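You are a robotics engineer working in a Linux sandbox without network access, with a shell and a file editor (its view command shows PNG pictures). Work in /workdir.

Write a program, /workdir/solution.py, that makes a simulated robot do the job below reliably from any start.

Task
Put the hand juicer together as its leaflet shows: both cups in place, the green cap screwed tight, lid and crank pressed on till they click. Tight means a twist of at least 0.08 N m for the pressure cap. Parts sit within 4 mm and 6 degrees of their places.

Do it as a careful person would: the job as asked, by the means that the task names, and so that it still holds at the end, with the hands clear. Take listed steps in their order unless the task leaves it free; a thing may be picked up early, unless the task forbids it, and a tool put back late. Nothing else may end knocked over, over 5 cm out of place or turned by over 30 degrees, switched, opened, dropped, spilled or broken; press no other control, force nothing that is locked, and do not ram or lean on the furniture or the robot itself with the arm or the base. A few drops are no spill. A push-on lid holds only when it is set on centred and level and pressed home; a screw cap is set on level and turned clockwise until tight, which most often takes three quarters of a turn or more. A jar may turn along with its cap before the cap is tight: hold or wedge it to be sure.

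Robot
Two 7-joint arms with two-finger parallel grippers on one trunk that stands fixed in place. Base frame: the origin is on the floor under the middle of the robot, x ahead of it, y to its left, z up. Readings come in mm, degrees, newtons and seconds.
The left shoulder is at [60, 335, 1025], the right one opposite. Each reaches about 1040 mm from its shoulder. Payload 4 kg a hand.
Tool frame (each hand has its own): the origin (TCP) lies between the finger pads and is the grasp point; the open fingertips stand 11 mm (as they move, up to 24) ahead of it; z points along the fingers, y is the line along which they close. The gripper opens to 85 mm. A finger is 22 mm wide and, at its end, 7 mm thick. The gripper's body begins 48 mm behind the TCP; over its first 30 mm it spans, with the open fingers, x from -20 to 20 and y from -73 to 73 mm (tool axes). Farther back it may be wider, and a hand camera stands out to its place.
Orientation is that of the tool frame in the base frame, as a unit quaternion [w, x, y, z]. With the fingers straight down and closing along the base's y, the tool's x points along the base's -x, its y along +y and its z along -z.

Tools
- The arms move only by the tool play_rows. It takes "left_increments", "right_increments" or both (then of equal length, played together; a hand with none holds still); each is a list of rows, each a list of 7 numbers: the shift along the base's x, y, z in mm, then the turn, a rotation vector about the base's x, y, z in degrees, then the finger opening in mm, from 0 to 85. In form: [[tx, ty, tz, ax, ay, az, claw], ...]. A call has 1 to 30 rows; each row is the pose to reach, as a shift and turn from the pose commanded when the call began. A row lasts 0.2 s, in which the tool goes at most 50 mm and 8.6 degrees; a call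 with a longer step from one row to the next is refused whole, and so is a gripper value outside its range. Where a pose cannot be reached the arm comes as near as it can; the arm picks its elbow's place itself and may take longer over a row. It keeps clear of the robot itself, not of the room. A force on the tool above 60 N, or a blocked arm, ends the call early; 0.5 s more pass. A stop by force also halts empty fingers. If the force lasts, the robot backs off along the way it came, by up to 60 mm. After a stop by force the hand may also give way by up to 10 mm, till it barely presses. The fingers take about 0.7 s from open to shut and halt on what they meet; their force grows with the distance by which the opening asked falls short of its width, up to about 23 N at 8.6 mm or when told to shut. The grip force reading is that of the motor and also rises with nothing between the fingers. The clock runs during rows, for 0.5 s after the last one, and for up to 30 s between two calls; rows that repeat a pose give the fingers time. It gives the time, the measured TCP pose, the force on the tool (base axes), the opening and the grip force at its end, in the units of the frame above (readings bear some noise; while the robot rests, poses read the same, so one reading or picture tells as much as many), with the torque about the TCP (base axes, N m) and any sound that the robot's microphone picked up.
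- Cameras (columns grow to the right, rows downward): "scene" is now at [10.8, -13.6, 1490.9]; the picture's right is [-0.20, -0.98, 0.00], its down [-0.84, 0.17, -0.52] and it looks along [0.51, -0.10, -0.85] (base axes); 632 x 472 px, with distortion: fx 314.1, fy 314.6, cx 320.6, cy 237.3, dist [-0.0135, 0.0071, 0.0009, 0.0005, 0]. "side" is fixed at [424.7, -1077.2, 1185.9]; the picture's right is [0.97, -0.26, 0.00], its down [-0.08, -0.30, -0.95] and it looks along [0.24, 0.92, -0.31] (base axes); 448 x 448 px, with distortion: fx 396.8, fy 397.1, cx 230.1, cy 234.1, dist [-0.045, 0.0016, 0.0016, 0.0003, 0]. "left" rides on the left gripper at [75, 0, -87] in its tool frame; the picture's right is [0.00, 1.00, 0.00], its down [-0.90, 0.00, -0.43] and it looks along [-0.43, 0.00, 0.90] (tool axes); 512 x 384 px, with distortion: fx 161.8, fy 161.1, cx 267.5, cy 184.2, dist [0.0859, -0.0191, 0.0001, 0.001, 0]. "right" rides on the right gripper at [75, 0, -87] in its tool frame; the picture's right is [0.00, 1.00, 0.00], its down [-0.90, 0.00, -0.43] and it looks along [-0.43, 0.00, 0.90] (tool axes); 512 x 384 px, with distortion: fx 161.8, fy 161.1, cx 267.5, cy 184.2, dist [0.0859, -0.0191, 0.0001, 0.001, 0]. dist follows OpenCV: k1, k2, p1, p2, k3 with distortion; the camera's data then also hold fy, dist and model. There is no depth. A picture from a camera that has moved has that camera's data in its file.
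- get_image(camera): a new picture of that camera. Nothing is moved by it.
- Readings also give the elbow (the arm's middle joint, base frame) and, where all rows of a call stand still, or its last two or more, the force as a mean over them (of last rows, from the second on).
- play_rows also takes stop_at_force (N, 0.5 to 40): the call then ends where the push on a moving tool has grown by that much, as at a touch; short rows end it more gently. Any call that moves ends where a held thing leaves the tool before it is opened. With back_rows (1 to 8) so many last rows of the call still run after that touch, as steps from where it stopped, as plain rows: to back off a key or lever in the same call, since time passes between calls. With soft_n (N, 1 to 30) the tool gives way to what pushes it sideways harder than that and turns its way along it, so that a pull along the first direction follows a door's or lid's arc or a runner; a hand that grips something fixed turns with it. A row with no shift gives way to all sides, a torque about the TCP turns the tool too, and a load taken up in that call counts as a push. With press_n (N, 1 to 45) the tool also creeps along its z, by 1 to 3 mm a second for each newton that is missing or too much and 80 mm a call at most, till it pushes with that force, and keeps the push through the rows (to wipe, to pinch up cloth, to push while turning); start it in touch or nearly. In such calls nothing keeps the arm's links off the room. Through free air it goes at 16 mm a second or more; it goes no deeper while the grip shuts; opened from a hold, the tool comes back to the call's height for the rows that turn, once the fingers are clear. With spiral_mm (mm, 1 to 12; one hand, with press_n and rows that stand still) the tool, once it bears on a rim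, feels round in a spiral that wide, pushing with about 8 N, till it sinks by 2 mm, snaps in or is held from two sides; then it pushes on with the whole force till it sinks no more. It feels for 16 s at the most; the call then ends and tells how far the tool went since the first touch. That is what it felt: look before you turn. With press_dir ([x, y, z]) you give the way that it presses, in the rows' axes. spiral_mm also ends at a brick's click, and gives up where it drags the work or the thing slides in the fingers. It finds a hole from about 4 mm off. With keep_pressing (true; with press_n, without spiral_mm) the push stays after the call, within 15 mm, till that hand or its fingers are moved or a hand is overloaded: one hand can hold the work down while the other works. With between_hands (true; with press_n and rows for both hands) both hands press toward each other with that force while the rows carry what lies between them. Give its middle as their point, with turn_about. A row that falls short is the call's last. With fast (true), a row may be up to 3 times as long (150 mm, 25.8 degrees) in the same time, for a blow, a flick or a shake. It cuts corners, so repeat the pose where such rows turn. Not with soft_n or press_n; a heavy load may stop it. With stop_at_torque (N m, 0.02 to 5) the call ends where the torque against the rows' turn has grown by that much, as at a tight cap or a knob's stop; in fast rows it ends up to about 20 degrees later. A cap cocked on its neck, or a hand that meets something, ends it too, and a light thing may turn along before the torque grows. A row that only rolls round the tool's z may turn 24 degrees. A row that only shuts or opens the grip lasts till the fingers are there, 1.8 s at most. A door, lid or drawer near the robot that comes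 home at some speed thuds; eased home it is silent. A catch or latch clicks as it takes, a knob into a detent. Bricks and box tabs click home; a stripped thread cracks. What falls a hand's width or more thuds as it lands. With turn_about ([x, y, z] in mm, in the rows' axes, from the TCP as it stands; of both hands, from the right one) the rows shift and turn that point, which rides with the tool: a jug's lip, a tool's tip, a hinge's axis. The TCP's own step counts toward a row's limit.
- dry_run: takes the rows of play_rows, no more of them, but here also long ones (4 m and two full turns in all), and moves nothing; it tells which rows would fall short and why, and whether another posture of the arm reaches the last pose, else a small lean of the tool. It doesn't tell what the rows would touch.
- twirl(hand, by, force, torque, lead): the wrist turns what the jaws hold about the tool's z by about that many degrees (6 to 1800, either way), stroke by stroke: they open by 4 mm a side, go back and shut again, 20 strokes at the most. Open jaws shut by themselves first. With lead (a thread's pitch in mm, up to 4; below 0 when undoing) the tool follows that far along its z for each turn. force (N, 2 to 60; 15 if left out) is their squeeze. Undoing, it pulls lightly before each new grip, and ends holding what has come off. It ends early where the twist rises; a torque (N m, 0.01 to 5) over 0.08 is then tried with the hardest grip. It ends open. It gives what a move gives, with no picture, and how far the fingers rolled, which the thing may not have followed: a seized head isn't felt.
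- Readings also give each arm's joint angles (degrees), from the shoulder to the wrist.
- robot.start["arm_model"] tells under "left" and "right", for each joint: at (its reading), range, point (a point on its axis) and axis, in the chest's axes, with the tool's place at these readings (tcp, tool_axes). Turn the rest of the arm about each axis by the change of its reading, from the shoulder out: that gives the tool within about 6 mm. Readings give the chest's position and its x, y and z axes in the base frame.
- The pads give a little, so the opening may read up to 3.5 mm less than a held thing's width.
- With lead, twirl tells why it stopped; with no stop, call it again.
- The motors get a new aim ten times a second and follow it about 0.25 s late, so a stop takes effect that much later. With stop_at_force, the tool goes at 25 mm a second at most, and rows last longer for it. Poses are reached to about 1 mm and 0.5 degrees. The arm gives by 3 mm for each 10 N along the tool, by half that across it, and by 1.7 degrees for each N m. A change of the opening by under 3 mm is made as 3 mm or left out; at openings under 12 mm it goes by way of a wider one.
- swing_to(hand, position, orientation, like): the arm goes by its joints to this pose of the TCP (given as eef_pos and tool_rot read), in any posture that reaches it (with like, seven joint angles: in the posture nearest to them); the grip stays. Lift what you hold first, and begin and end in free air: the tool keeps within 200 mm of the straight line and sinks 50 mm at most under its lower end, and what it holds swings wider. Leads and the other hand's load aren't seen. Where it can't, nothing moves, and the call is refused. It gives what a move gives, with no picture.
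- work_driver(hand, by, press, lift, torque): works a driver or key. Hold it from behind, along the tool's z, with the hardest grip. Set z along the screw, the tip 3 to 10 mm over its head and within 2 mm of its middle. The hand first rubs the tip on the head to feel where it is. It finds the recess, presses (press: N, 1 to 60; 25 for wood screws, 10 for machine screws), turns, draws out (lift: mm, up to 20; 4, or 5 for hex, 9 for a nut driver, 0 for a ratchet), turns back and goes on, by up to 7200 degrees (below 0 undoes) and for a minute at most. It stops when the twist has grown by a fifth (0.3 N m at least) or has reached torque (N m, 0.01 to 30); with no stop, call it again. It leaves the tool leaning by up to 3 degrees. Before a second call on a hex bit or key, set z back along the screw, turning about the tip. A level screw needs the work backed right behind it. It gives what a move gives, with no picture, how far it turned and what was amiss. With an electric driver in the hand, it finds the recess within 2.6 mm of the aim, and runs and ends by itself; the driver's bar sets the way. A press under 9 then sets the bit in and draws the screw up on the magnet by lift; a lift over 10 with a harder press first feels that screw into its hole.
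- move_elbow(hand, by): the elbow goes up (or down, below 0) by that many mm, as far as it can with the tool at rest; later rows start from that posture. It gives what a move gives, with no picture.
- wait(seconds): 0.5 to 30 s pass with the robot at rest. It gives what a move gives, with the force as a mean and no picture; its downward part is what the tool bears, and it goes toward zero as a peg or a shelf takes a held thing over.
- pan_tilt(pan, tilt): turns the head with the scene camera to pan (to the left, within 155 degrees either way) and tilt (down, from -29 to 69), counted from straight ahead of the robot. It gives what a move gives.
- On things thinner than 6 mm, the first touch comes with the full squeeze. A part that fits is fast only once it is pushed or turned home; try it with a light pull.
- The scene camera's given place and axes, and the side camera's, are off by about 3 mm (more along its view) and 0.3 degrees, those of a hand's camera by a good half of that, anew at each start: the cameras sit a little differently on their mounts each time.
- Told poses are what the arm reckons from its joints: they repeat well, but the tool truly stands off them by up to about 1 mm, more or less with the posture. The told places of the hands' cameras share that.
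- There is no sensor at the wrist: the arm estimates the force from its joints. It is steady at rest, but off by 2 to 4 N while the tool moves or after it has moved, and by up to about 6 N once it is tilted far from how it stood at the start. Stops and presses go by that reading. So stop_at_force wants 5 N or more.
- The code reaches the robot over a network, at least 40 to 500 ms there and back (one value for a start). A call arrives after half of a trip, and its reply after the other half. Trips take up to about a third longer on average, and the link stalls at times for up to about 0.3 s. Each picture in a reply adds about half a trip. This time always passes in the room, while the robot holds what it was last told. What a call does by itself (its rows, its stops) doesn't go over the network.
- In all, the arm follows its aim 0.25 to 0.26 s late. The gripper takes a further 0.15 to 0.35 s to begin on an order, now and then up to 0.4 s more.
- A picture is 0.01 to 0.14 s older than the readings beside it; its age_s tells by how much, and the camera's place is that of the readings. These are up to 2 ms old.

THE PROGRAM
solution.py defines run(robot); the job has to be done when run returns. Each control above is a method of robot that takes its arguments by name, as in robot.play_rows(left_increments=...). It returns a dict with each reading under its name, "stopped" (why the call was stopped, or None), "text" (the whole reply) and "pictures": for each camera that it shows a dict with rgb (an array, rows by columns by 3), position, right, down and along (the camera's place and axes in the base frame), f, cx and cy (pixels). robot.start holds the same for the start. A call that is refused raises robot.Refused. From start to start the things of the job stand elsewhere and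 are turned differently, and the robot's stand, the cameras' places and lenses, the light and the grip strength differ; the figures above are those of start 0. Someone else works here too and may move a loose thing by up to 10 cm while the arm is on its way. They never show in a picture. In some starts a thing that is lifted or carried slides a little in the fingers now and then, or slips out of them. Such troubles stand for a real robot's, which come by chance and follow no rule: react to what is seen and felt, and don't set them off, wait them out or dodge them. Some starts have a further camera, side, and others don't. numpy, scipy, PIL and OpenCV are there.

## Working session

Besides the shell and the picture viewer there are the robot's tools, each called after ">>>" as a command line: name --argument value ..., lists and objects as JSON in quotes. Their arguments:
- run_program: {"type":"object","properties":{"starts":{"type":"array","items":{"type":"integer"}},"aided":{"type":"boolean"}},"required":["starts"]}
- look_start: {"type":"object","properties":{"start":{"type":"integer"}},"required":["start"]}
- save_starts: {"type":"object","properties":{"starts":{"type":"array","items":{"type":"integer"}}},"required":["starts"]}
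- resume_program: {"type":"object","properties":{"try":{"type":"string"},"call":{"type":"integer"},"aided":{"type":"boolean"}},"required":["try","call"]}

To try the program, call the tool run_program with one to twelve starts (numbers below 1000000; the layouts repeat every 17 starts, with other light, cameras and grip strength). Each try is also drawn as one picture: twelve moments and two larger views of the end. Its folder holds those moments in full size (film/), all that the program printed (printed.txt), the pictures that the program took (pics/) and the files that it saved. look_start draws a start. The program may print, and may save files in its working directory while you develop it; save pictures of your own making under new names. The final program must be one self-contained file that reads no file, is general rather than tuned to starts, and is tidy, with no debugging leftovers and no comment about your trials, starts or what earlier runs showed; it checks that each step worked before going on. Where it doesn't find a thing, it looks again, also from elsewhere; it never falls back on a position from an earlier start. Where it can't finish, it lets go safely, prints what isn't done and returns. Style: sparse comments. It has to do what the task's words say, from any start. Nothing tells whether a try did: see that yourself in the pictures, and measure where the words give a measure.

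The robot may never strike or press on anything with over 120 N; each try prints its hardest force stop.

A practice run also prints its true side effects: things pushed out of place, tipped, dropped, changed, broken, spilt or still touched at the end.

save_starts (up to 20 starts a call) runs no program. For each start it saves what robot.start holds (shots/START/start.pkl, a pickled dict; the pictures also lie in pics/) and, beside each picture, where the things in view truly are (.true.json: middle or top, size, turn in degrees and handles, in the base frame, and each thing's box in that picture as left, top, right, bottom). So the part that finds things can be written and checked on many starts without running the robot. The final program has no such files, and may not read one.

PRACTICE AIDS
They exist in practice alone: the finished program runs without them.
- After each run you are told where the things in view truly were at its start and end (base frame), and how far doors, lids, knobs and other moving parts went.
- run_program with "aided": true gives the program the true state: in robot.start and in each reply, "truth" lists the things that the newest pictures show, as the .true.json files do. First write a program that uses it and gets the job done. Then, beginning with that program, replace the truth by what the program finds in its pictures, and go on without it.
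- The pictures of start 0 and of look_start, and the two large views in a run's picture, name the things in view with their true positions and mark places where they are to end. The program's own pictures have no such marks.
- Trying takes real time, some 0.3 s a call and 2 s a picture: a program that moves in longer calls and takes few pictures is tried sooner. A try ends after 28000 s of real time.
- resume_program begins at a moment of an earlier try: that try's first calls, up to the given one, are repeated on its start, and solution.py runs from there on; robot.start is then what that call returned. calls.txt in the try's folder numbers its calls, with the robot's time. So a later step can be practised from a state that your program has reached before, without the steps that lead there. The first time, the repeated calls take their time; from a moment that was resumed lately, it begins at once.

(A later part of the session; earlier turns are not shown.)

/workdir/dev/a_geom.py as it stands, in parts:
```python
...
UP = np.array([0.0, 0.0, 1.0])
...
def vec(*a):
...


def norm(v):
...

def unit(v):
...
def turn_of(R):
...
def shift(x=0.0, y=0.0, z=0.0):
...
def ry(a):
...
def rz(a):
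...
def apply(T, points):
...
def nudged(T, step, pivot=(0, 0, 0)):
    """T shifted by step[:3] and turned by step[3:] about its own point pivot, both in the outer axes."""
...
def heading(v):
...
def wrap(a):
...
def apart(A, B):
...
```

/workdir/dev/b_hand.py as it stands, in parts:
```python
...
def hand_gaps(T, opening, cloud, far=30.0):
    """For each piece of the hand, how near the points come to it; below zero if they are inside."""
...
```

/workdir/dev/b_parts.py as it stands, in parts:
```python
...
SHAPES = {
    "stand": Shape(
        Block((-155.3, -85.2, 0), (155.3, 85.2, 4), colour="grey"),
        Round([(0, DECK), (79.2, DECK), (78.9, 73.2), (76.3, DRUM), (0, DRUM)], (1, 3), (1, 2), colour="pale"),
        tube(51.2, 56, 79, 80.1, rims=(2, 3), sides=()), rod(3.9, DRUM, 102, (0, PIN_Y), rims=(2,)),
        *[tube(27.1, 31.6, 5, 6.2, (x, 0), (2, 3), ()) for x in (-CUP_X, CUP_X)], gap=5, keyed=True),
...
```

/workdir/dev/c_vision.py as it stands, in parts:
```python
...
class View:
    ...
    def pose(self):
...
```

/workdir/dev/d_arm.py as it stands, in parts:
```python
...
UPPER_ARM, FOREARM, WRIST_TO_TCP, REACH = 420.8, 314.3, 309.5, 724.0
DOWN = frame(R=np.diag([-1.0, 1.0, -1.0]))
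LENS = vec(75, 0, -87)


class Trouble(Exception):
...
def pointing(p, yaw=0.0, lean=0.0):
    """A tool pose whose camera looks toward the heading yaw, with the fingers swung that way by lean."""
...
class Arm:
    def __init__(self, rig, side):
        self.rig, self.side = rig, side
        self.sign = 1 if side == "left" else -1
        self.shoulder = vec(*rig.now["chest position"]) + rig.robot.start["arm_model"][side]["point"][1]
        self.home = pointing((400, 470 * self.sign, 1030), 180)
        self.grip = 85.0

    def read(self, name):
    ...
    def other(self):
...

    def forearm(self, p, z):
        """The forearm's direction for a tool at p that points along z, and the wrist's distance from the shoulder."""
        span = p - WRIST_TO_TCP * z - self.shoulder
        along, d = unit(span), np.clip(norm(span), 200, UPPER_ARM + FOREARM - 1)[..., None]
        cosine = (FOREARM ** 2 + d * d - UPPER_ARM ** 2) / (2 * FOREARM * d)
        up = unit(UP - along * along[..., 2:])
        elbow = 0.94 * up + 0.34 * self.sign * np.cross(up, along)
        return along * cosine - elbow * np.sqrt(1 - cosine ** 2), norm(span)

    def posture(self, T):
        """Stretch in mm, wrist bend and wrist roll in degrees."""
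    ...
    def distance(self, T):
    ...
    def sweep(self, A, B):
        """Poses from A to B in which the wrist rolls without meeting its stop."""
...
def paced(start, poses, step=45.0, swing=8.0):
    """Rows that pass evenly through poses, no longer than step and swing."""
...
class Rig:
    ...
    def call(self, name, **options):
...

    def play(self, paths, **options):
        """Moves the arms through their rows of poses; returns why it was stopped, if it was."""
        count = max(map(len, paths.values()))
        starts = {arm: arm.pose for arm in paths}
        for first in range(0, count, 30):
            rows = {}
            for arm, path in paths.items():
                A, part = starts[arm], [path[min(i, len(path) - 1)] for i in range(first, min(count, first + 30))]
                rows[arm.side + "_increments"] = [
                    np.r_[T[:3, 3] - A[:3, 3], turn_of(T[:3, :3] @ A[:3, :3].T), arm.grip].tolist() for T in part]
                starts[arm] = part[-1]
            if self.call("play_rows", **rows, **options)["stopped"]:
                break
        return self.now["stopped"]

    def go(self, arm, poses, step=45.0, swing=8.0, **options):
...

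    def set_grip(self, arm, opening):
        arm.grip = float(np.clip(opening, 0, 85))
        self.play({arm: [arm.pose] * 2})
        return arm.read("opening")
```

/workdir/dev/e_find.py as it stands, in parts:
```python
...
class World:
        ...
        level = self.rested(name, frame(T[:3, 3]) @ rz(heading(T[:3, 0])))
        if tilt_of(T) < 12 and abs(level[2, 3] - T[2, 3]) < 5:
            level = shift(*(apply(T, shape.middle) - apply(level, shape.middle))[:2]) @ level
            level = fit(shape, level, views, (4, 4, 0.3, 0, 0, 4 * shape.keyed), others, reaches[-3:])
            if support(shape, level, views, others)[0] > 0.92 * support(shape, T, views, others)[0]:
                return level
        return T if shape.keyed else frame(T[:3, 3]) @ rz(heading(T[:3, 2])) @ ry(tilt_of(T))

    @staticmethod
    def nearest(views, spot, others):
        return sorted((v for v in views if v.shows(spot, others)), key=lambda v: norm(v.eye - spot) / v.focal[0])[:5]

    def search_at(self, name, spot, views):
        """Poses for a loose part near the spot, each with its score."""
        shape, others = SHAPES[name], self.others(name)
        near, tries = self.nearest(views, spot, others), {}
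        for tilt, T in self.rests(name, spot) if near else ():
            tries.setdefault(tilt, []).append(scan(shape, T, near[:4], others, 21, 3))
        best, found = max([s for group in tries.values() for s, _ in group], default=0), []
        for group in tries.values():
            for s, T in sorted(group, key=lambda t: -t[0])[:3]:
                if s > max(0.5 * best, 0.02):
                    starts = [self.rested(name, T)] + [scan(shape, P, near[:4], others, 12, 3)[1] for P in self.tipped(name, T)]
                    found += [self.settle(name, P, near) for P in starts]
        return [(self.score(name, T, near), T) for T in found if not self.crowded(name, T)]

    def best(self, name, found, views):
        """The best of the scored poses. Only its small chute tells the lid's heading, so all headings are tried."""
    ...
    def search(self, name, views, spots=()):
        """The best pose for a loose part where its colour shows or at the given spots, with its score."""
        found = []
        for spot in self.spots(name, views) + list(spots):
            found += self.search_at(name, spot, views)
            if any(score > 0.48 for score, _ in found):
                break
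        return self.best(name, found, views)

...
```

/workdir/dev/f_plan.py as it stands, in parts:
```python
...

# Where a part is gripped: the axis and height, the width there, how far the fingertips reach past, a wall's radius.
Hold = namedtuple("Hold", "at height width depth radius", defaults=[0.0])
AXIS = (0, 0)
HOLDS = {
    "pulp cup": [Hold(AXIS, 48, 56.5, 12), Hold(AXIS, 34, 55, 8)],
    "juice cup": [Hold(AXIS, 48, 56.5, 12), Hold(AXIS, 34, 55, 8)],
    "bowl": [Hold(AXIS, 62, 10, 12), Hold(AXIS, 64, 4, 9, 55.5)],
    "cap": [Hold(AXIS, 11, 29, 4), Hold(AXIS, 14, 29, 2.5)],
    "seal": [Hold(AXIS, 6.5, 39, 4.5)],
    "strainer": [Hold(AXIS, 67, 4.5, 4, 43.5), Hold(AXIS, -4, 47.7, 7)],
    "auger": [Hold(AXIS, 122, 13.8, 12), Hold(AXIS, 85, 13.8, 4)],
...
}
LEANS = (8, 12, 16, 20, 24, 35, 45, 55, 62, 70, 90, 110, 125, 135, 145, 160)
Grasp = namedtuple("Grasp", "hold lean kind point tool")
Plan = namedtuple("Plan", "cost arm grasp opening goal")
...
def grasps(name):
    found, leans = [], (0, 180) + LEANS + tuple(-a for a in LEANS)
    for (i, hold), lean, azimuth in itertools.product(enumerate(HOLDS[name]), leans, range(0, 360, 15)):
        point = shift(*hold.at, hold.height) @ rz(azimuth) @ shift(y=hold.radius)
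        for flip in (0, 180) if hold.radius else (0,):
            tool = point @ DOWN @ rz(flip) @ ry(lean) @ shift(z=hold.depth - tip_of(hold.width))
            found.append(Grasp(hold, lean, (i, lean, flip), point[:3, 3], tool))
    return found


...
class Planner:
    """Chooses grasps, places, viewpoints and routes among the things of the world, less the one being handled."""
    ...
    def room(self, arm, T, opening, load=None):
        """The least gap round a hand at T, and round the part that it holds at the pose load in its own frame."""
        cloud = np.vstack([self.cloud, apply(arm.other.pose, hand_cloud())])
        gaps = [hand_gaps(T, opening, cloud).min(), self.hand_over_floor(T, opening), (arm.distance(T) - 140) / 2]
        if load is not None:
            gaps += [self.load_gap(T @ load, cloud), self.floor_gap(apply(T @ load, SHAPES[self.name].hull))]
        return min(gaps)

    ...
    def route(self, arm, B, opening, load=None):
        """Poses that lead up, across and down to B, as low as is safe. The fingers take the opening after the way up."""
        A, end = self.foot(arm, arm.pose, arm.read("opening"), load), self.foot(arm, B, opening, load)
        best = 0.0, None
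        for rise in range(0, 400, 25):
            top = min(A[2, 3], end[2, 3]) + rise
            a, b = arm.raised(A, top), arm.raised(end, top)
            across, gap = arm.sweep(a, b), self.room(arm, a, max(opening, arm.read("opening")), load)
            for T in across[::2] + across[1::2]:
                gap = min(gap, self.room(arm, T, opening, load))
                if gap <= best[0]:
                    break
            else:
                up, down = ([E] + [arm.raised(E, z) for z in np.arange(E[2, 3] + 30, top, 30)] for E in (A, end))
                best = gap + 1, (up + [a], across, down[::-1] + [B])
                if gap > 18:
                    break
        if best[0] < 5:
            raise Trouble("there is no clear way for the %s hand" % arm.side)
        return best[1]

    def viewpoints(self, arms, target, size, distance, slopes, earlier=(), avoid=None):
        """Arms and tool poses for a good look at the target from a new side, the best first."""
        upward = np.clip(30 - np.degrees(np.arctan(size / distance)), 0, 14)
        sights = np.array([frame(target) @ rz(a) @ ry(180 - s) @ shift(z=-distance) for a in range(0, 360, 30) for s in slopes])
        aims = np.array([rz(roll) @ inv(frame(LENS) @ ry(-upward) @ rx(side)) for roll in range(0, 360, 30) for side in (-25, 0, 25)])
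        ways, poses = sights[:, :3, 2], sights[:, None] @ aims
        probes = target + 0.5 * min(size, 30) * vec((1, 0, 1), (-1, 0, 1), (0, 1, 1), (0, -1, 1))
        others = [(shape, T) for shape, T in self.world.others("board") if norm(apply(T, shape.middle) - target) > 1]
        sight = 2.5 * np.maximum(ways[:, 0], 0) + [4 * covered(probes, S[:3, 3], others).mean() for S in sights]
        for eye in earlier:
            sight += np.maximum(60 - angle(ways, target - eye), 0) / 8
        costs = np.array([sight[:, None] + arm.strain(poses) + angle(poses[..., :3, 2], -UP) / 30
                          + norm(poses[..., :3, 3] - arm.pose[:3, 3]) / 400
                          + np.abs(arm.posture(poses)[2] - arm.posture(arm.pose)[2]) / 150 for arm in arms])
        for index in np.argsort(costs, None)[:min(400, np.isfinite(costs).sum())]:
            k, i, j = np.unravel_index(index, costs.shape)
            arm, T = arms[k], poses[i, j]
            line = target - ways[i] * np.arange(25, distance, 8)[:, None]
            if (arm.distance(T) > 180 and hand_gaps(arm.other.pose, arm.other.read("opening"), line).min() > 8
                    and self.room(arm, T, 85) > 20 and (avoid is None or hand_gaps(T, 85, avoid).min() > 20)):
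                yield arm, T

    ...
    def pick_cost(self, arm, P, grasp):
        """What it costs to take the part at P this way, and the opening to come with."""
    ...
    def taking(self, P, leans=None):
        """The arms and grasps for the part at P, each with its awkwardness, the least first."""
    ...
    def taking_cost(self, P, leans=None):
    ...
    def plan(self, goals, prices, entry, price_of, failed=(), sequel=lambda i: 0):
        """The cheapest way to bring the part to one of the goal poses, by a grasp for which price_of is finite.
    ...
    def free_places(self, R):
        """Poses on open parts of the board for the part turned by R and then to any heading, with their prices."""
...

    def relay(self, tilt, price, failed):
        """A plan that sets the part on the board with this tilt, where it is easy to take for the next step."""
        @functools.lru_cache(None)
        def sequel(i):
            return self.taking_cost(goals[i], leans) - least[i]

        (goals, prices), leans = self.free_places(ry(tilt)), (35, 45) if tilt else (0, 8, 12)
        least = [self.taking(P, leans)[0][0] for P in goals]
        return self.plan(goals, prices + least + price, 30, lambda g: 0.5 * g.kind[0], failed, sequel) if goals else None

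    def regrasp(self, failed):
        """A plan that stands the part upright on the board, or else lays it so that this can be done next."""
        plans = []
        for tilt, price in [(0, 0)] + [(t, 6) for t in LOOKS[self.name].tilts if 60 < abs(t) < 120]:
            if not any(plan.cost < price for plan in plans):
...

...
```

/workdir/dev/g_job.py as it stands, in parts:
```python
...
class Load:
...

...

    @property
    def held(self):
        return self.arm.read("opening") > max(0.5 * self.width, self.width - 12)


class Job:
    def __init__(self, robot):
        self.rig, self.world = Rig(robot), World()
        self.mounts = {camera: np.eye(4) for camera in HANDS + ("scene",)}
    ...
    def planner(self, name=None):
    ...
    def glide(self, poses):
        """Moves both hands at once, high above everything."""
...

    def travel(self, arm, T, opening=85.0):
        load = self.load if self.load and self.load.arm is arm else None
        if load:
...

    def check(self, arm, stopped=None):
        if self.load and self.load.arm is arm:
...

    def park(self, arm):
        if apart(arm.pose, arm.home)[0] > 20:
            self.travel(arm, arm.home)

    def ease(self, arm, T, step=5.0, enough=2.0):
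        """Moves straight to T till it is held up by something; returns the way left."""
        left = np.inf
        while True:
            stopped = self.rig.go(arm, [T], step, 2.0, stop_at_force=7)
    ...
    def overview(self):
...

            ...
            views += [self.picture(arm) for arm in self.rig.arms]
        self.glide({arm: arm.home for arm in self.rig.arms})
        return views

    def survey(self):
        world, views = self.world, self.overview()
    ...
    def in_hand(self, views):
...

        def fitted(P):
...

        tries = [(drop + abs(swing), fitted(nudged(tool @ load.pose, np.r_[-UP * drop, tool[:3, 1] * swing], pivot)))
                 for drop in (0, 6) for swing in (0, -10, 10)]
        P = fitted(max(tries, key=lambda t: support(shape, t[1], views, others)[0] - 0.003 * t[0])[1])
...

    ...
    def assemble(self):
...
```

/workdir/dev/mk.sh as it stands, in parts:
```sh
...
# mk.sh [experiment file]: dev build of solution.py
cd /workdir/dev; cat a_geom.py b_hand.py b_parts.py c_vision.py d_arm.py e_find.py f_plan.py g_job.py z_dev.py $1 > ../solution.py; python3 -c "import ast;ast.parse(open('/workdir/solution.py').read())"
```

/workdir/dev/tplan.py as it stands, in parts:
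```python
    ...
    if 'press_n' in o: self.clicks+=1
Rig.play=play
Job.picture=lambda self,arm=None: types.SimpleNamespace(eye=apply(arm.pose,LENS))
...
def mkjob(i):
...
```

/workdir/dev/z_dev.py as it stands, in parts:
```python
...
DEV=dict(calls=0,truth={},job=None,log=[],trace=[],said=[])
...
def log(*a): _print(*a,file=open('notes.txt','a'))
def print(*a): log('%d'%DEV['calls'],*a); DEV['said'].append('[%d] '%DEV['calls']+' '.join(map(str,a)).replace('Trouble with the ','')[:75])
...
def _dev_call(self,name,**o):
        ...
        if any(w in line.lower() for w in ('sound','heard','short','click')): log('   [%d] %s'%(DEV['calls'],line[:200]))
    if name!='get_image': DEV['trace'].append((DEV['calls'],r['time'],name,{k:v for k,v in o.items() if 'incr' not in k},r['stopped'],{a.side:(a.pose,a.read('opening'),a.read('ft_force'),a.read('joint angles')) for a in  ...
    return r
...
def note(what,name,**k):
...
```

```bash
cd /workdir; cat runs/028*/notes.txt | cut -c1-1200
```

```text
([-175.0, -65.0, -104.0, 66.0, -69.0, 117.0, 10.0], [442.0, -285.0, 1196.0], [563.8, -402.3, 913.4], 101.7)
{'stopped': None, 'text': 'right hand would fall short: row 2 (row 2: joint 1, 6 at its end (1 is at the shoulder); short by 84.0 mm and 20.0 degrees; another posture of the arm reaches the last pose)', 'right hand would fall short': 'row 2 (row 2: joint 1, 6 at its end (1 is at the shoulder); short by 84.0 mm and 20.0 degrees; another posture of the arm reaches the last pose)'}
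{'stopped': None, 'text': 'every row is in reach', 'every row is in reach': ''}
([-148.0, -33.0, -88.0, 98.0, -33.0, 85.0, 63.0], [254.0, -194.0, 1373.0], [399.6, -469.7, 1030.0], 104.4)
before ([-156.0, -18.0, -115.0, 98.0, -17.0, 75.0, 45.0], [180.0, 261.0, 1422.0], [400.5, 470.0, 1030.5], 104.4)
([-66.0, 17.0, -56.0, 98.0, 15.0, 73.0, 7.0], [100.0, 441.0, 1429.0], [400.1, 470.0, 1030.3], 109.3) time: 109.3
left_eef_pos: [400.1, 470.0, 1030.3]
left_tool_rot: [0.001, 1.0, -0.001, -0.001]
left_ft_force: [0.4, -1.8, -0.3]
left_moment: [0.18, -0.11, 0.18]
left_opening: 85.2
left_gripper_force: 0.0
left_joint angles: [-66.0, 17.0, -56.0, 97.6, 14.6, 73.3, 7.0]
left_elbow: [100.1, 441.1, 1428.8]

before ([-148.0, -33.0, -88.0, 98.0, -33.0, 85.0, 63.0], [254.0, -194.0, 1373.0], [399.9, -469.5, 1029.9], 109.3)
([-66.0, 17.0, -56.0, 98.0, 14.0, 73.0, 7.0], [100.0, -441.0, 1429.0], [400.1, -470.2, 1030.4], 113.7) time: 113.7
left_eef_pos: [400.0, 470.1, 1030.5]
left_tool_rot: [0.0, 1.0, -0.001, 0.0]
left_ft_force: [1.2, 0.1, 1.1]
left_moment: [-0.1, 0.0, 0.09]
left_opening: 85.2
left_gripper_force: 0.1
left_joint angles: [-66.0, 16.9, -56.0, 97.6, 14.6, 73.3, 7.0]
left_elbow: [100.1, 440.3, 1428.9]
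right_eef
-30 ([-76.0, 28.0, -80.0, 98.0, 28.0, 78.0, -8.0], [95.0, 520.0, 1399.0], [399.6, 470.0, 1029.7], 115.4) time: 115.4
left_eef_pos: [399.6, 470.0, 1029.7]
left_tool_rot: [0.0, 1.0, -0.001, 0.0]
left_ft_force: [1.1, -1.7, 0.0]
left_moment: [0.15, 0.18, -0.0
20 ([-73.0, 23.0, -70.0, 98.0, 22.0, 76.0, -1.0], [95.0, 482.0, 1416.0], [399.8, 469.7, 1029.8], 116.6) time: 116.6
left_eef_pos: [399.8, 469.7, 1029.8]
left_tool_rot: [0.0, 1.0, -0.001, -0.001]
left_ft_force: [1.6, -2.8, 0.0]
left_moment: [0.35, 0.19, -
200 ([-64.0, 16.0, -54.0, 98.0, 14.0, 73.0, 8.0], [101.0, 435.0, 1430.0], [399.7, 469.8, 1029.8], 118.1) time: 118.1
left_eef_pos: [399.7, 469.8, 1029.8]
left_tool_rot: [0.0, 1.0, -0.001, -0.001]
left_ft_force: [1.4, 0.2, -0.5]
left_moment: [-0.02, 0.05, 
-20 ([-73.0, 22.0, -70.0, 98.0, 22.0, 76.0, -1.0], [95.0, 481.0, 1416.0], [399.9, 470.0, 1030.0], 119.6) time: 119.6
left_eef_pos: [399.9, 470.0, 1030.0]
left_tool_rot: [0.0, 1.0, -0.001, 0.0]
left_ft_force: [1.8, -1.3, 0.4]
left_moment: [0.13, 0.22, -0.0
```

```bash
cd /workdir/dev; python3 - <<'E'
s=open('f_plan.py').read()
s=s.replace("Hold(AXIS, -4, 47.7, 7)","Hold(AXIS, -6, 47.7, 9)")
s=s.replace('''            across, gap = arm.sweep(a, b), self.room(arm, a, max(opening, arm.read("opening")), load)
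''','''            across, gap = arm.sweep(a, b), self.room(arm, a, max(opening, arm.read("opening")), load)
            if rise and arm.posture(np.array(across))[1].max() > 113 and best[0] > 5:
                break
''')
open('f_plan.py','w').write(s)

s=open('d_arm.py').read()
s=s.replace('''LENS = vec(75, 0, -87)
''','''LENS = vec(75, 0, -87)
HOME_JOINTS = [-60, 24, -56, 92, 21, 75, 1]
''')
s=s.replace("pointing((400, 470 * self.sign, 1030), 180)","pointing((440, 480 * self.sign, 1030), 180)")
s=s.replace('''    def forearm(self, p, z):''','''    @property
    def swivel(self):
        """How far the elbow is swung outward from its highest place."""
        along, elbow = unit(apply(self.pose, (0, 0, -WRIST_TO_TCP)) - self.shoulder), self.read("elbow") - self.shoulder
        up = unit(UP - along * along[2])
        return heading((elbow @ up, self.sign * elbow @ np.cross(up, along)))

    def forearm(self, p, z):''')
s=s.replace('''    def play(self, paths, **options):''','''    @staticmethod
    def rows(arm, start, poses):
        return [np.r_[T[:3, 3] - start[:3, 3], turn_of(T[:3, :3] @ start[:3, :3].T), arm.grip].tolist() for T in poses]

    def reaches(self, arm, poses):
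        rows = self.rows(arm, arm.pose, poses[::-(len(poses) // 30 + 1)][::-1])
        try:
            return "fall short" not in self.robot.dry_run(**{arm.side + "_increments": rows})["text"]
        except self.robot.Refused:
            return True

    def play(self, paths, **options):''')
s=s.replace('''                A, part = starts[arm], [path[min(i, len(path) - 1)] for i in range(first, min(count, first + 30))]
                rows[arm.side + "_increments"] = [
                    np.r_[T[:3, 3] - A[:3, 3], turn_of(T[:3, :3] @ A[:3, :3].T), arm.grip].tolist() for T in part]
                starts[arm] = part[-1]
''','''                part = [path[min(i, len(path) - 1)] for i in range(first, min(count, first + 30))]
                rows[arm.side + "_increments"], starts[arm] = self.rows(arm, starts[arm], part), part[-1]
''')
s=s.replace('''    def set_grip(self''','''    def untwist(self, arm):
        """Gives an arm that is at home its usual posture back, if it has drifted from it."""
        if np.abs(vec(*arm.read("joint angles")) - HOME_JOINTS).max() > 35:
            x, y, z, w = Rotation.from_matrix(arm.home[:3, :3]).as_quat().tolist()
            self.call("swing_to", hand=arm.side, position=arm.home[:3, 3].tolist(), orientation=[w, x, y, z], like=HOME_JOINTS)

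    def set_grip(self''')
open('d_arm.py','w').write(s)

s=open('g_job.py').read()
old=s[s.index('    def travel(self'):s.index('    def check(self')]
new='''    def route(self, arm, T, opening):
        if self.load and self.load.arm is arm:
            return self.planner(self.load.name).route(arm, T, arm.read("opening"), self.load.pose)
        return self.planner().route(arm, T, opening)

    def travel(self, arm, T, opening=85.0):
        if not -15 < arm.swivel < 45:
            self.rig.call("move_elbow", hand=arm.side, by=200)
        up, across, down = self.route(arm, T, opening)
        if T is not arm.home and not self.rig.reaches(arm, up + across + down):
            note("out of reach", arm.side, joints=arm.read("joint angles"), to=T[:3, 3], z=T[:3, 2])
            self.park(arm)
            up, across, down = self.route(arm, T, opening)
            if not self.rig.reaches(arm, up + across + down):
                raise Trouble("the %s arm cannot get there" % arm.side)
        if arm.grip != opening and not (self.load and self.load.arm is arm):
            self.check(arm, self.rig.go(arm, up))
            arm.grip, up = opening, []
        self.check(arm, self.rig.play({arm: paced(arm.pose, up + across) + paced(across[-1], down, 28) + [T]}))
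        if np.any(vec(*apart(arm.pose, T)) > (8, 4)):
            raise Trouble("the %s arm did not get there" % arm.side)

'''
s=s.replace(old,new)
s=s.replace('''            self.travel(arm, arm.home)

''','''            self.travel(arm, arm.home)
        self.rig.untwist(arm)

''')
s=s.replace('''        self.glide({arm: arm.home for arm in self.rig.arms})
''','''        self.glide({arm: arm.home for arm in self.rig.arms})
        for arm in self.rig.arms:
            self.park(arm)
''')
s=s.replace('''        tries = [(drop + abs(swing), fitted(nudged(tool @ load.pose, np.r_[-UP * drop, tool[:3, 1] * swing], pivot)))
                 for drop in (0, 6) for swing in (0, -10, 10)]''','''        slides = 0 * UP, -6 * UP, 5 * tool[:3, 0], -5 * tool[:3, 0]
        tries = [(norm(slide) + abs(swing), fitted(nudged(tool @ load.pose, np.r_[slide, tool[:3, 1] * swing], pivot)))
                 for slide in slides for swing in (0, -10, 10)]''')
open('g_job.py','w').write(s)

s=open('tplan.py').read()
s=s.replace("Rig.play=play","Rig.play=play; Rig.reaches=lambda *a:True; Rig.untwist=lambda *a:None; Arm.swivel=20")
open('tplan.py','w').write(s)
s=open('z_dev.py').read()
s=s.replace("    if name!='get_image': DEV['trace']","    if name in('swing_to','move_elbow'): log('   [%d] %s %s'%(DEV['calls'],name,o['hand']))\n    if name!='get_image': DEV['trace']")
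open('z_dev.py','w').write(s)
E
time python3 tplan.py
```

```text
0: pul:l(0, 0) 0.0, jui:r(0, 0) 0.0, bow:l(0, 12) 2.1, cap:l(0, 16) 1.8, sea:r(0, 0) 0.0, Trouble with the strainer: there is no way to take it., Trouble with the strainer: there is no way to take it., Trouble with the strainer: there is no way to take it., Trouble with the strainer: there is no way to take it., Trouble with the strainer: there is no way to take it., Trouble with the strainer: there is no way to take it., Trouble with the strainer: there is no way to take it., Trouble with the strainer: there is no way to take it., Trouble with the strainer: there is no way to take it., Trouble with the strainer: there is no way to take it., STOP the strainer could not be put in place | 251s sim, 11s cpu
1: pul:l(0, 0) 0.0, jui:r(0, 8) 0.8, bow:l(0, 12) 1.7, cap:l(0, 16) 1.9, sea:l(0, 8) 2.3, str:r(1, -90)>[ 724. -279.] 11.7, str:r(0, 8) 4.3, aug:r(0, 8) 1.1, lid:r(0, -20) 3.1, press8, pus:r(0, 12) 2.4, cra:l(1, 45)>[524. 219.] 4.2, cra:l(0, -24) 3.4, press8 | 517s sim, 17s cpu
2: pul:r(0, 0) 0.4, jui:r(0, 0) 0.0, bow:l(0, 8) 1.4, cap:l(0, 8) 0.8, sea:r(0, 0) 0.5, str:r(0, 0) 1.2, aug:r(0, 0) 0.6, lid:r(0, 8) 1.0, press0, pus:r(0, 8) 4.9, cra:l(1, 90)>[469. 218.] 10.5, cra:l(1, 55)>[474. 214.] 3.4, cra:r(0, 0) 1.3, press0 | 497s sim, 22s cpu
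3: pul:l(0, -8) 1.0, no view no clear wa, jui:r(0, -125)>[ 573. -312.] 8.5, jui:r(0, -24) 4.6, no view no clear wa, bow:l(0, 0) 0.1, cap:l(0, 90)>[469. 228.] 7.4, cap:l(0, -24) 6.2, NOWATCH, sea:r(0, 0) 0.0, str:r(1, 62)>[ 556. -315.] 9.4, str:r(0, 35)>[ 573. -344.] 2.1, str:r(0, 0) 1.2, aug:r(0, 0) 0.0, lid:r(0, 0) 0.0, press0, pus:r(0, 0) 0.8, cra:r(1, 35)>[ 547. -284.] 4.2, cra:r(0, 0) 0.2, press0 | 567s sim, 17s cpu
4: pul:l(0, 0) 0.1, jui:r(0, 0) 0.1, bow:l(0, 0) 0.0, cap:l(0, 0) 0.0, sea:l(0, 0) 0.0, str:r(1, 62)>[ 507. -106.] 10.2, str:r(0, 8) 4.6, aug:l(0, 0) 0.7, lid:r(0, -12) 2.3, press0, pus:l(0, 0) 0.8, cra:l(1, -55)>[440. 366.] 5.2, cra:l(0, 0) 0.3, press0 | 537s sim, 16s cpu
5: pul:l(0, 0) 0.0, jui:r(0, 0) 0.0, bow:l(0, 8) 1.2, cap:l(0, 0) 0.0, sea:r(0, 0) 0.4, str:r(0, 0) 1.2, aug:r(0, 8) 0.9, lid:r(0, 12) 1.8, press8, pus:r(0, 12) 2.3, cra:l(1, -90)>[556. 199.] 11.0, cra:l(1, 45)>[488. 220.] 2.1, cra:l(0, -20) 2.8, press8 | 527s sim, 18s cpu
6: pul:l(0, 0) 0.0, jui:r(0, 0) 0.0, no view no clear wa, no view no clear wa, no view no clear wa, near150 left ['put_in_place', 'insert', 'peer', 'travel'], near150 left ['put_in_place', 'insert', 'park', 'travel'], bow:l(0, 0) 0.0, cap:l(0, 0) 0.0, sea:r(0, 0) 1.6, no view no clear wa, no view no clear wa, str:r(0, 0) 1.6, aug:l(0, 0) 0.1, lid:r(0, 8) 2.2, press0, pus:l(0, 0) 2.0, cra:r(0, -24) 8.5, press0 | 489s sim, 14s cpu
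7: pul:l(0, 0) 0.0, near159 right ['put_in_place', 'insert', 'park', 'travel'], jui:r(0, 0) 0.1, bow:l(0, 8) 1.6, cap:r(0, 0) 0.0, sea:r(0, 0) 0.0, str:r(0, 0) 1.2, aug:r(0, 0) 0.0, lid:r(0, 0) 0.0, press0, pus:r(0, 0) 0.8, cra:l(1, 70)>[489. 173.] 7.6, cra:r(0, 0) 0.9, press0 | 483s sim, 19s cpu
8: pul:l(0, 0) 0.1, jui:l(0, -24) 6.4, bow:l(0, 0) 0.0, cap:l(0, 0) 0.0, sea:l(0, 0) 0.1, str:r(0, 0) 1.2, aug:r(0, 8) 1.0, lid:r(0, 8) 2.2, press0, pus:l(0, 0) 1.0, cra:r(0, 45)>[ 638. -257.] 5.7, cra:r(0, 0) 1.1, press0 | 500s sim, 14s cpu
9: pul:l(0, 0) 0.1, jui:r(0, 0) 0.0, bow:l(0, 0) 0.5, cap:l(0, 0) 0.1, sea:r(0, 0) 0.4, str:r(0, 0) 1.2, aug:r(0, 0) 0.1, lid:r(0, 8) 1.4, press0, pus:r(0, 8) 1.8, cra:r(0, 0) 0.2, press0 | 445s sim, 11s cpu
10: pul:l(0, 0) 0.1, near157 right ['put_in_place', 'insert', 'peer', 'travel'], near157 right ['put_in_place', 'insert', 'park', 'travel'], jui:r(0, 0) 0.0, near158 left ['put_in_place', 'insert', 'peer', 'travel'], near158 left ['put_in_place', 'insert', 'park', 'travel'], bow:l(0, 0) 0.1, cap:l(0, 0) 0.1, sea:r(0, 0) 0.4, str:r(0, 0) 1.2, aug:r(0, 0) 0.1, lid:r(0, 8) 0.8, press0, pus:r(0, 0) 1.0, cra:l(1, 55)>[494. 267.] 6.3, cra:l(0, 0) 0.5, press0 | 509s sim, 20s cpu
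11: pul:l(0, 0) 0.3, no view no clear wa, jui:r(0, 0) 0.0, bow:l(0, 0) 0.1, cap:l(0, 0) 0.1, sea:l(0, 0) 0.3, str:l(1, 70)>[495. 303.] 8.3, str:l(0, 8) 4.1, aug:r(0, 0) 0.0, lid:r(0, 0) 0.0, press0, pus:r(0, 0) 0.9, cra:l(1, 35)>[426. 253.] 3.4, cra:l(0, 0) 0.5, press0 | 538s sim, 15s cpu
12: cap:r(1, 16)>[521.  41.] 7.0, pul:l(0, 0) 0.0, near158 right ['put_in_place', 'insert', 'park', 'travel'], jui:r(0, 0) 0.0, bow:l(0, 8) 1.1, cap:l(0, 0) 0.1, sea:l(0, 8) 1.3, str:r(0, 8) 3.1, aug:r(0, 16) 1.8, lid:r(0, 20) 2.9, press16, pus:l(0, 20) 3.5, cra:l(1, 55)>[525. 261.] 5.7, cra:l(0, -20) 2.7, press16 | 529s sim, 23s cpu
13: pul:r(0, 12) 2.1, jui:l(0, 0) 1.0, bow:l(0, 8) 1.0, cap:r(0, 8) 1.8, sea:l(0, 8) 1.5, str:r(0, 0) 1.6, aug:r(0, 12) 1.5, lid:r(0, 8) 1.0, press8, pus:l(0, 8) 2.1, cra:l(1, -45)>[476. -54.] 3.0, cra:r(0, 12) 1.4, press16 | 495s sim, 16s cpu
14: pul:l(0, -125)>[699. 320.] 8.4, pul:l(0, -24) 5.5, jui:r(0, 0) 0.0, bow:l(0, 0) 0.0, cap:l(0, -70)>[461. 232.] 8.9, cap:l(0, -24) 6.2, sea:r(0, 0) 0.4, str:r(0, 0) 1.2, aug:r(0, 8) 1.3, lid:r(0, 16) 2.7, press0, pus:l(0, 8) 1.9, cra:r(1, 45)>[ 688. -250.] 4.3, cra:r(0, 8) 1.2, press8 | 561s sim, 17s cpu
15: pul:l(0, 0) 0.0, near155 right ['put_in_place', 'insert', 'peer', 'travel'], near155 right ['put_in_place', 'insert', 'park', 'travel'], jui:r(0, 0) 0.0, bow:l(0, 0) 0.0, cap:l(0, 0) 0.3, sea:l(0, 0) 0.0, Trouble with the seal: there is no clear way for the right hand., Trouble with the seal: there is no clear way for the right hand., Trouble with the seal: there is no clear way for the right hand., Trouble with the seal: there is no clear way for the right hand., Trouble with the seal: there is no clear way for the right hand., Trouble with the seal: there is no clear way for the right hand., Trouble with the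 seal: there is no clear way for the right hand., Trouble with the seal: there is no clear way for the right hand., Trouble with the seal: there is no clear way for the right hand., Trouble with the seal: there is no clear way for the right hand., STOP the seal could not be put 
16: pul:l(0, 0) 0.1, jui:r(0, 0) 0.0, bow:l(0, 0) 0.0, cap:l(0, 0) 0.0, sea:l(0, 0) 0.0, str:r(0, 8) 3.9, aug:l(0, 0) 0.5, lid:r(0, 24) 4.6, press0, pus:l(0, 8) 2.8, cra:l(1, -45)>[453. 381.] 3.3, cra:l(0, 0) 0.4, press0 | 500s sim, 13s cpu
real	2m20.644s
user	4m29.022s
sys	0m0.861s
```

```bash
cd /workdir/dev; python3 - <<'E'
s=open('f_plan.py').read()
s=s.replace('''# Where a part is gripped: the axis and height, the width there, how far the fingertips reach past, a wall's radius.
Hold = namedtuple("Hold", "at height width depth radius", defaults=[0.0])
AXIS = (0, 0)
''','''# Where a part is gripped: the axis and height, the width there, how far the fingertips reach past, a wall's radius,
# and the angles that the fingers may make with the part's axis.
LEANS = (0, 8, 12, 16, 20, 24, 35, 45, 55, 62, 70, 90, 110, 125, 135, 145, 160, 180)
Hold = namedtuple("Hold", "at height width depth radius leans", defaults=[0.0, LEANS])
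AXIS = (0, 0)
''')
s=s.replace('''LEANS = (8, 12, 16, 20, 24, 35, 45, 55, 62, 70, 90, 110, 125, 135, 145, 160)
''','')
s=s.replace('''    "strainer": [Hold(AXIS, 67, 4.5, 4, 43.5), Hold(AXIS, -6, 47.7, 9)],''','''    "strainer": [Hold(AXIS, 67, 4.5, 4, 43.5), Hold(AXIS, -6, 47.7, 9, leans=LEANS[9:]), Hold(AXIS, 79.5, 4.5, 8, 43.5, (62, 66, 68))],''')
s=s.replace('''    found, leans = [], (0, 180) + LEANS + tuple(-a for a in LEANS)
    for (i, hold), lean, azimuth in itertools.product(enumerate(HOLDS[name]), leans, range(0, 360, 15)):
        point = shift(*hold.at, hold.height) @ rz(azimuth) @ shift(y=hold.radius)
        for flip in (0, 180) if hold.radius else (0,):
''','''    found = []
    for (i, hold), azimuth in itertools.product(enumerate(HOLDS[name]), range(0, 360, 15)):
        point = shift(*hold.at, hold.height) @ rz(azimuth) @ shift(y=hold.radius)
        leans = sorted({wrap(s * a) for a in hold.leans for s in (-1, 1)})
        for lean, flip in itertools.product(leans, (0, 180) if hold.radius else (0,)):
''')
open('f_plan.py','w').write(s)
E
cat > t.py <<'E'
from tplan import *
job=mkjob(0); pl=job.planner('strainer'); P=job.world.poses['strainer']
out=[]
for c,arm,g in pl.taking(P):
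    m,o=pl.pick_cost(arm,P,g)
    if m<np.inf or g.kind[0]==2 and abs(g.tool[1,3]-0)>43: 
        T=P@g.tool; own=apply(P,SHAPES['strainer'].cloud)
        print(arm.side,g.kind,'%.1f %.1f'%(c,m),o,T[:3,3].round(0),T[:3,2].round(2),hand_gaps(T,4.5,own,5)[:8].round(1),hand_gaps(T,16.5,own,5)[:8].round(1),hand_gaps(T,16.5,pl.cloud,12).min().round(1))
E
python3 t.py | head -30
```

```text
right (1, 90.0, 0) 0.2 2.3 69.7 [ 785. -371.  764.] [ 0.6  -0.26 -0.76] [-5.  -5.   2.5  2.4  5.   5.   3.2  3.1] [-5.  -5.   3.6  3.8  5.   5.   5.   5. ] 12.0
right (1, -90.0, 0) 0.2 2.3 69.7 [ 785. -371.  764.] [ 0.6  -0.26 -0.76] [-5.  -5.   2.4  2.5  5.   5.   3.1  3.2] [-5.  -5.   3.8  3.6  5.   5.   5.   5. ] 12.0
right (2, 68.0, 180) 0.6 inf None [ 856. -334.  825.] [ 0.29  0.01 -0.96] [-0.4 -0.4  5.   4.1  5.   5.   5.   1.8] [5.  2.8 5.  4.4 5.  5.  5.  0.9] 12.0
right (2, 68.0, 0) 0.7 inf None [ 853. -421.  823.] [ 0.29  0.01 -0.96] [-0.4 -0.4  4.1  5.   5.   5.   1.8  5. ] [2.8 5.  4.4 5.  5.  5.  0.9 5. ] 12.0
```

```bash
cd /workdir/dev; python3 - <<'E'
s=open('f_plan.py').read()
s=s.replace("Hold(AXIS, 79.5, 4.5, 8, 43.5, (62, 66, 68))","Hold(AXIS, 80.5, 4.5, 8, 43.5, (62, 66, 68))")
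old=s[s.index('    def relay('):s.index('    def regrasp(')]
new='''    def relay(self, tilt, price, failed):
        """A plan that sets the part on the board with this tilt, where it is easy to take for the next step."""
        @functools.lru_cache(None)
        def sequel(k):
            return self.taking_cost(places[k], leans) - least[k]

        (places, prices), leans = self.free_places(ry(tilt)), (35, 45) if tilt else (0, 8, 12)
        least = [self.taking(P, leans)[0][0] for P in places]
        rolls = (0, -15, 15, -30, 30) if tilt and not SHAPES[self.name].keyed else (0,)
        goals, prices = [P @ rz(a) for P in places for a in rolls], np.repeat(prices + least + price, len(rolls))
        return goals and self.plan(goals, prices, 30, lambda g: 0.5 * g.kind[0], failed, lambda i: sequel(i // len(rolls)))

'''
s=s.replace(old,new)
open('f_plan.py','w').write(s)
E
python3 tplan.py 0 4 | cut -c1-500
cat > t.py <<'E'
from tplan import *
import traceback
job=mkjob(15)
r=Planner.route
def route(self,arm,B,opening,load=None):
    try: return r(self,arm,B,opening,load)
    except Trouble:
        print([f.name for f in traceback.extract_stack()[-7:-1]],arm.side,arm.pose[:3,3].round(),arm.pose[:3,2].round(2),B[:3,3].round(),'other',arm.other.pose[:3,3].round(),arm.other.pose[:3,2].round(2),arm.distance(arm.pose).round(),arm.distance(B).round(),self.room(arm,arm.pose,85))
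        raise
Planner.route=route
try: job.assemble()
except Trouble: pass
E
python3 t.py | head -5
```

```text
0: pul:l(0, 0.0) 0.0, jui:r(0, 0.0) 0.0, bow:l(0, 12.0) 2.1, cap:l(0, 16.0) 1.8, Trouble with the cap: neither hand can get there., Trouble with the cap: neither hand can get there., Trouble with the cap: neither hand can get there., Trouble with the cap: neither hand can get there., Trouble with the cap: neither hand can get there., Trouble with the cap: neither hand can get there., Trouble with the cap: neither hand can get there., Trouble with the cap: neither hand can get there., Trouble wit
4: pul:l(0, 0.0) 0.1, jui:r(0, 0.0) 0.1, bow:l(0, 0.0) 0.0, cap:l(0, 0.0) 0.0, Trouble with the cap: neither hand can get there., Trouble with the cap: neither hand can get there., Trouble with the cap: neither hand can get there., Trouble with the cap: neither hand can get there., Trouble with the cap: neither hand can get there., Trouble with the cap: neither hand can get there., Trouble with the cap: neither hand can get there., Trouble with the cap: neither hand can get there., Trouble with 
```

```bash
cd /workdir/dev; sed -i 's/leans = sorted({wrap(s \* a) for a in hold.leans for s in (-1, 1)})/leans = [s * a for a in hold.leans for s in (1, -1)[:1 + (0 < a < 180)]]/' f_plan.py; python3 tplan.py 0 4 | cut -c1-500;python3 t.py | head -3
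```

```text
0: pul:l(0, 0) 0.0, jui:r(0, 0) 0.0, bow:l(0, 12) 2.1, cap:l(0, 16) 1.8, sea:r(0, 0) 0.0, str:r(1, 90)>[538. 164.] 13.1, str:l(0, 35)>[538. 177.] 1.3, str:r(0, 0) 1.8, aug:r(0, 8) 0.8, lid:r(0, 12) 1.4, press0, pus:r(0, 8) 1.9, cra:r(0, 45)>[ 681. -395.] 7.2, cra:r(0, 8) 1.0, press8 | 522s sim, 22s cpu
4: pul:l(0, 0) 0.1, jui:r(0, 0) 0.1, bow:l(0, 0) 0.0, cap:l(0, 0) 0.0, sea:l(0, 0) 0.0, str:r(2, 62)>[ 584. -136.] 6.3, str:r(0, 0) 1.6, aug:l(0, 0) 0.7, lid:r(0, -12) 2.3, press0, pus:l(0, 0) 0.8, cra:l(1, -55)>[440. 366.] 5.2, cra:l(0, 0) 0.3, press0 | 533s sim, 18s cpu
['install', 'put_in_place', 'insert', 'park', 'travel', 'route'] right [454. 130. 913.] [ 0.73 -0.44 -0.52] [ 440. -480. 1030.] other [550.  11. 940.] [ 0. -0. -1.] 225.0 504.0 30.0
['put_in_place', 'locate', 'views_of', 'park', 'travel', 'route'] right [454. 130. 913.] [ 0.73 -0.44 -0.52] [ 440. -480. 1030.] other [550.  11. 940.] [ 0. -0. -1.] 225.0 504.0 30.0
['put_in_place', 'locate', 'views_of', 'park', 'travel', 'route'] right [454. 130. 913.] [ 0.73 -0.44 -0.52] [ 440. -480. 1030.] other [550.  11. 940.] [ 0. -0. -1.] 225.0 504.0 30.0
```

```bash
cd /workdir/dev; python3 - <<'E'
s=open('f_plan.py').read()
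s=s.replace("(arm.distance(T) - 140) / 2]","(arm.distance(T) - 152) / 2]")
s=s.replace('''            if (arm.distance(T) > 180 and hand_gaps(arm.other.pose, arm.other.read("opening"), line).min() > 8
''','''            if (arm.sign * (T - arm.other.pose)[1, 3] > -30 and hand_gaps(arm.other.pose, arm.other.read("opening"), line).min() > 8
''')
open('f_plan.py','w').write(s)
s=open('g_job.py').read()
s=s.replace('''        if apart(arm.pose, arm.home)[0] > 20:
            self.travel(arm, arm.home)
''','''        if apart(arm.pose, arm.home)[0] > 20:
            try:
                self.travel(arm, arm.home)
            except Trouble:
                self.travel(arm.other, arm.other.home)
                self.travel(arm, arm.home)
''')
open('g_job.py','w').write(s)
E
python3 tplan.py 3 6 7 10 11 12 15 | cut -c1-600
```

```text
3: pul:l(0, -8) 1.0, jui:r(0, 110)>[ 573. -376.] 8.5, jui:r(0, -24) 8.6, bow:l(0, 0) 0.1, cap:l(0, 90)>[469. 228.] 7.4, cap:l(0, -24) 6.2, sea:r(0, 0) 0.0, str:r(1, 70)>[ 556. -315.] 9.4, str:r(0, 35)>[ 573. -344.] 2.1, str:r(0, 0) 1.2, aug:r(0, 0) 0.0, lid:r(0, 0) 0.0, press0, pus:r(0, 0) 0.8, cra:r(1, 35)>[ 547. -284.] 4.2, cra:r(0, 0) 0.2, press0 | 576s sim, 16s cpu
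6: pul:l(0, 0) 0.0, jui:r(0, 0) 0.0, bow:l(0, 0) 0.0, cap:l(0, 0) 0.0, sea:r(0, 0) 1.6, str:r(0, 0) 1.6, aug:l(0, 0) 0.1, lid:r(0, 8) 2.2, press0, pus:l(0, 0) 2.0, cra:r(0, -24) 8.5, press0 | 488s sim, 14s cpu
7: pul:l(0, 0) 0.0, jui:r(0, 0) 0.1, bow:l(0, 8) 1.6, cap:r(0, 0) 0.0, sea:r(0, 0) 0.0, str:r(0, 0) 1.2, aug:r(0, 0) 0.0, lid:r(0, 0) 0.0, press0, pus:r(0, 0) 0.8, cra:l(1, 70)>[489. 173.] 7.6, cra:r(0, 0) 0.9, press0 | 485s sim, 20s cpu
10: pul:l(0, 0) 0.1, jui:r(0, 0) 0.0, bow:l(0, 0) 0.1, cap:l(0, 0) 0.1, sea:r(0, 0) 0.4, str:r(0, 0) 1.2, aug:r(0, 0) 0.1, lid:r(0, 8) 0.8, press0, pus:r(0, 0) 1.0, cra:l(1, 55)>[494. 267.] 6.3, cra:l(0, 0) 0.5, press0 | 507s sim, 19s cpu
11: pul:l(0, 0) 0.3, jui:r(0, 0) 0.0, bow:l(0, 0) 0.1, cap:l(0, 0) 0.1, sea:l(0, 0) 0.3, str:l(1, 70)>[495. 303.] 8.3, str:l(0, 8) 4.1, aug:r(0, 0) 0.0, lid:r(0, 0) 0.0, press0, pus:r(0, 0) 0.9, cra:l(1, 35)>[426. 253.] 3.4, cra:l(0, 0) 0.5, press0 | 531s sim, 15s cpu
12: cap:r(1, 16)>[521.  41.] 7.0, pul:l(0, 0) 0.0, jui:r(0, 0) 0.0, bow:l(0, 8) 1.1, cap:l(0, 0) 0.1, sea:l(0, 8) 1.3, str:r(0, 8) 3.1, aug:r(0, 16) 1.8, lid:r(0, 20) 2.9, press16, pus:l(0, 20) 3.5, cra:l(1, 55)>[525. 261.] 5.7, cra:l(0, -20) 2.7, press16 | 529s sim, 23s cpu
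15: pul:l(0, 0) 0.0, jui:r(0, 0) 0.0, bow:l(0, 0) 0.0, cap:l(0, 0) 0.3, sea:l(0, 0) 0.0, str:r(0, 0) 1.2, aug:r(0, 0) 0.2, lid:r(0, -8) 1.9, press0, pus:l(0, 0) 1.2, cra:l(1, 90)>[448. 320.] 11.1, cra:l(1, -62)>[451. 343.] 4.8, cra:l(0, 0) 0.3, press0 | 524s sim, 18s cpu
```

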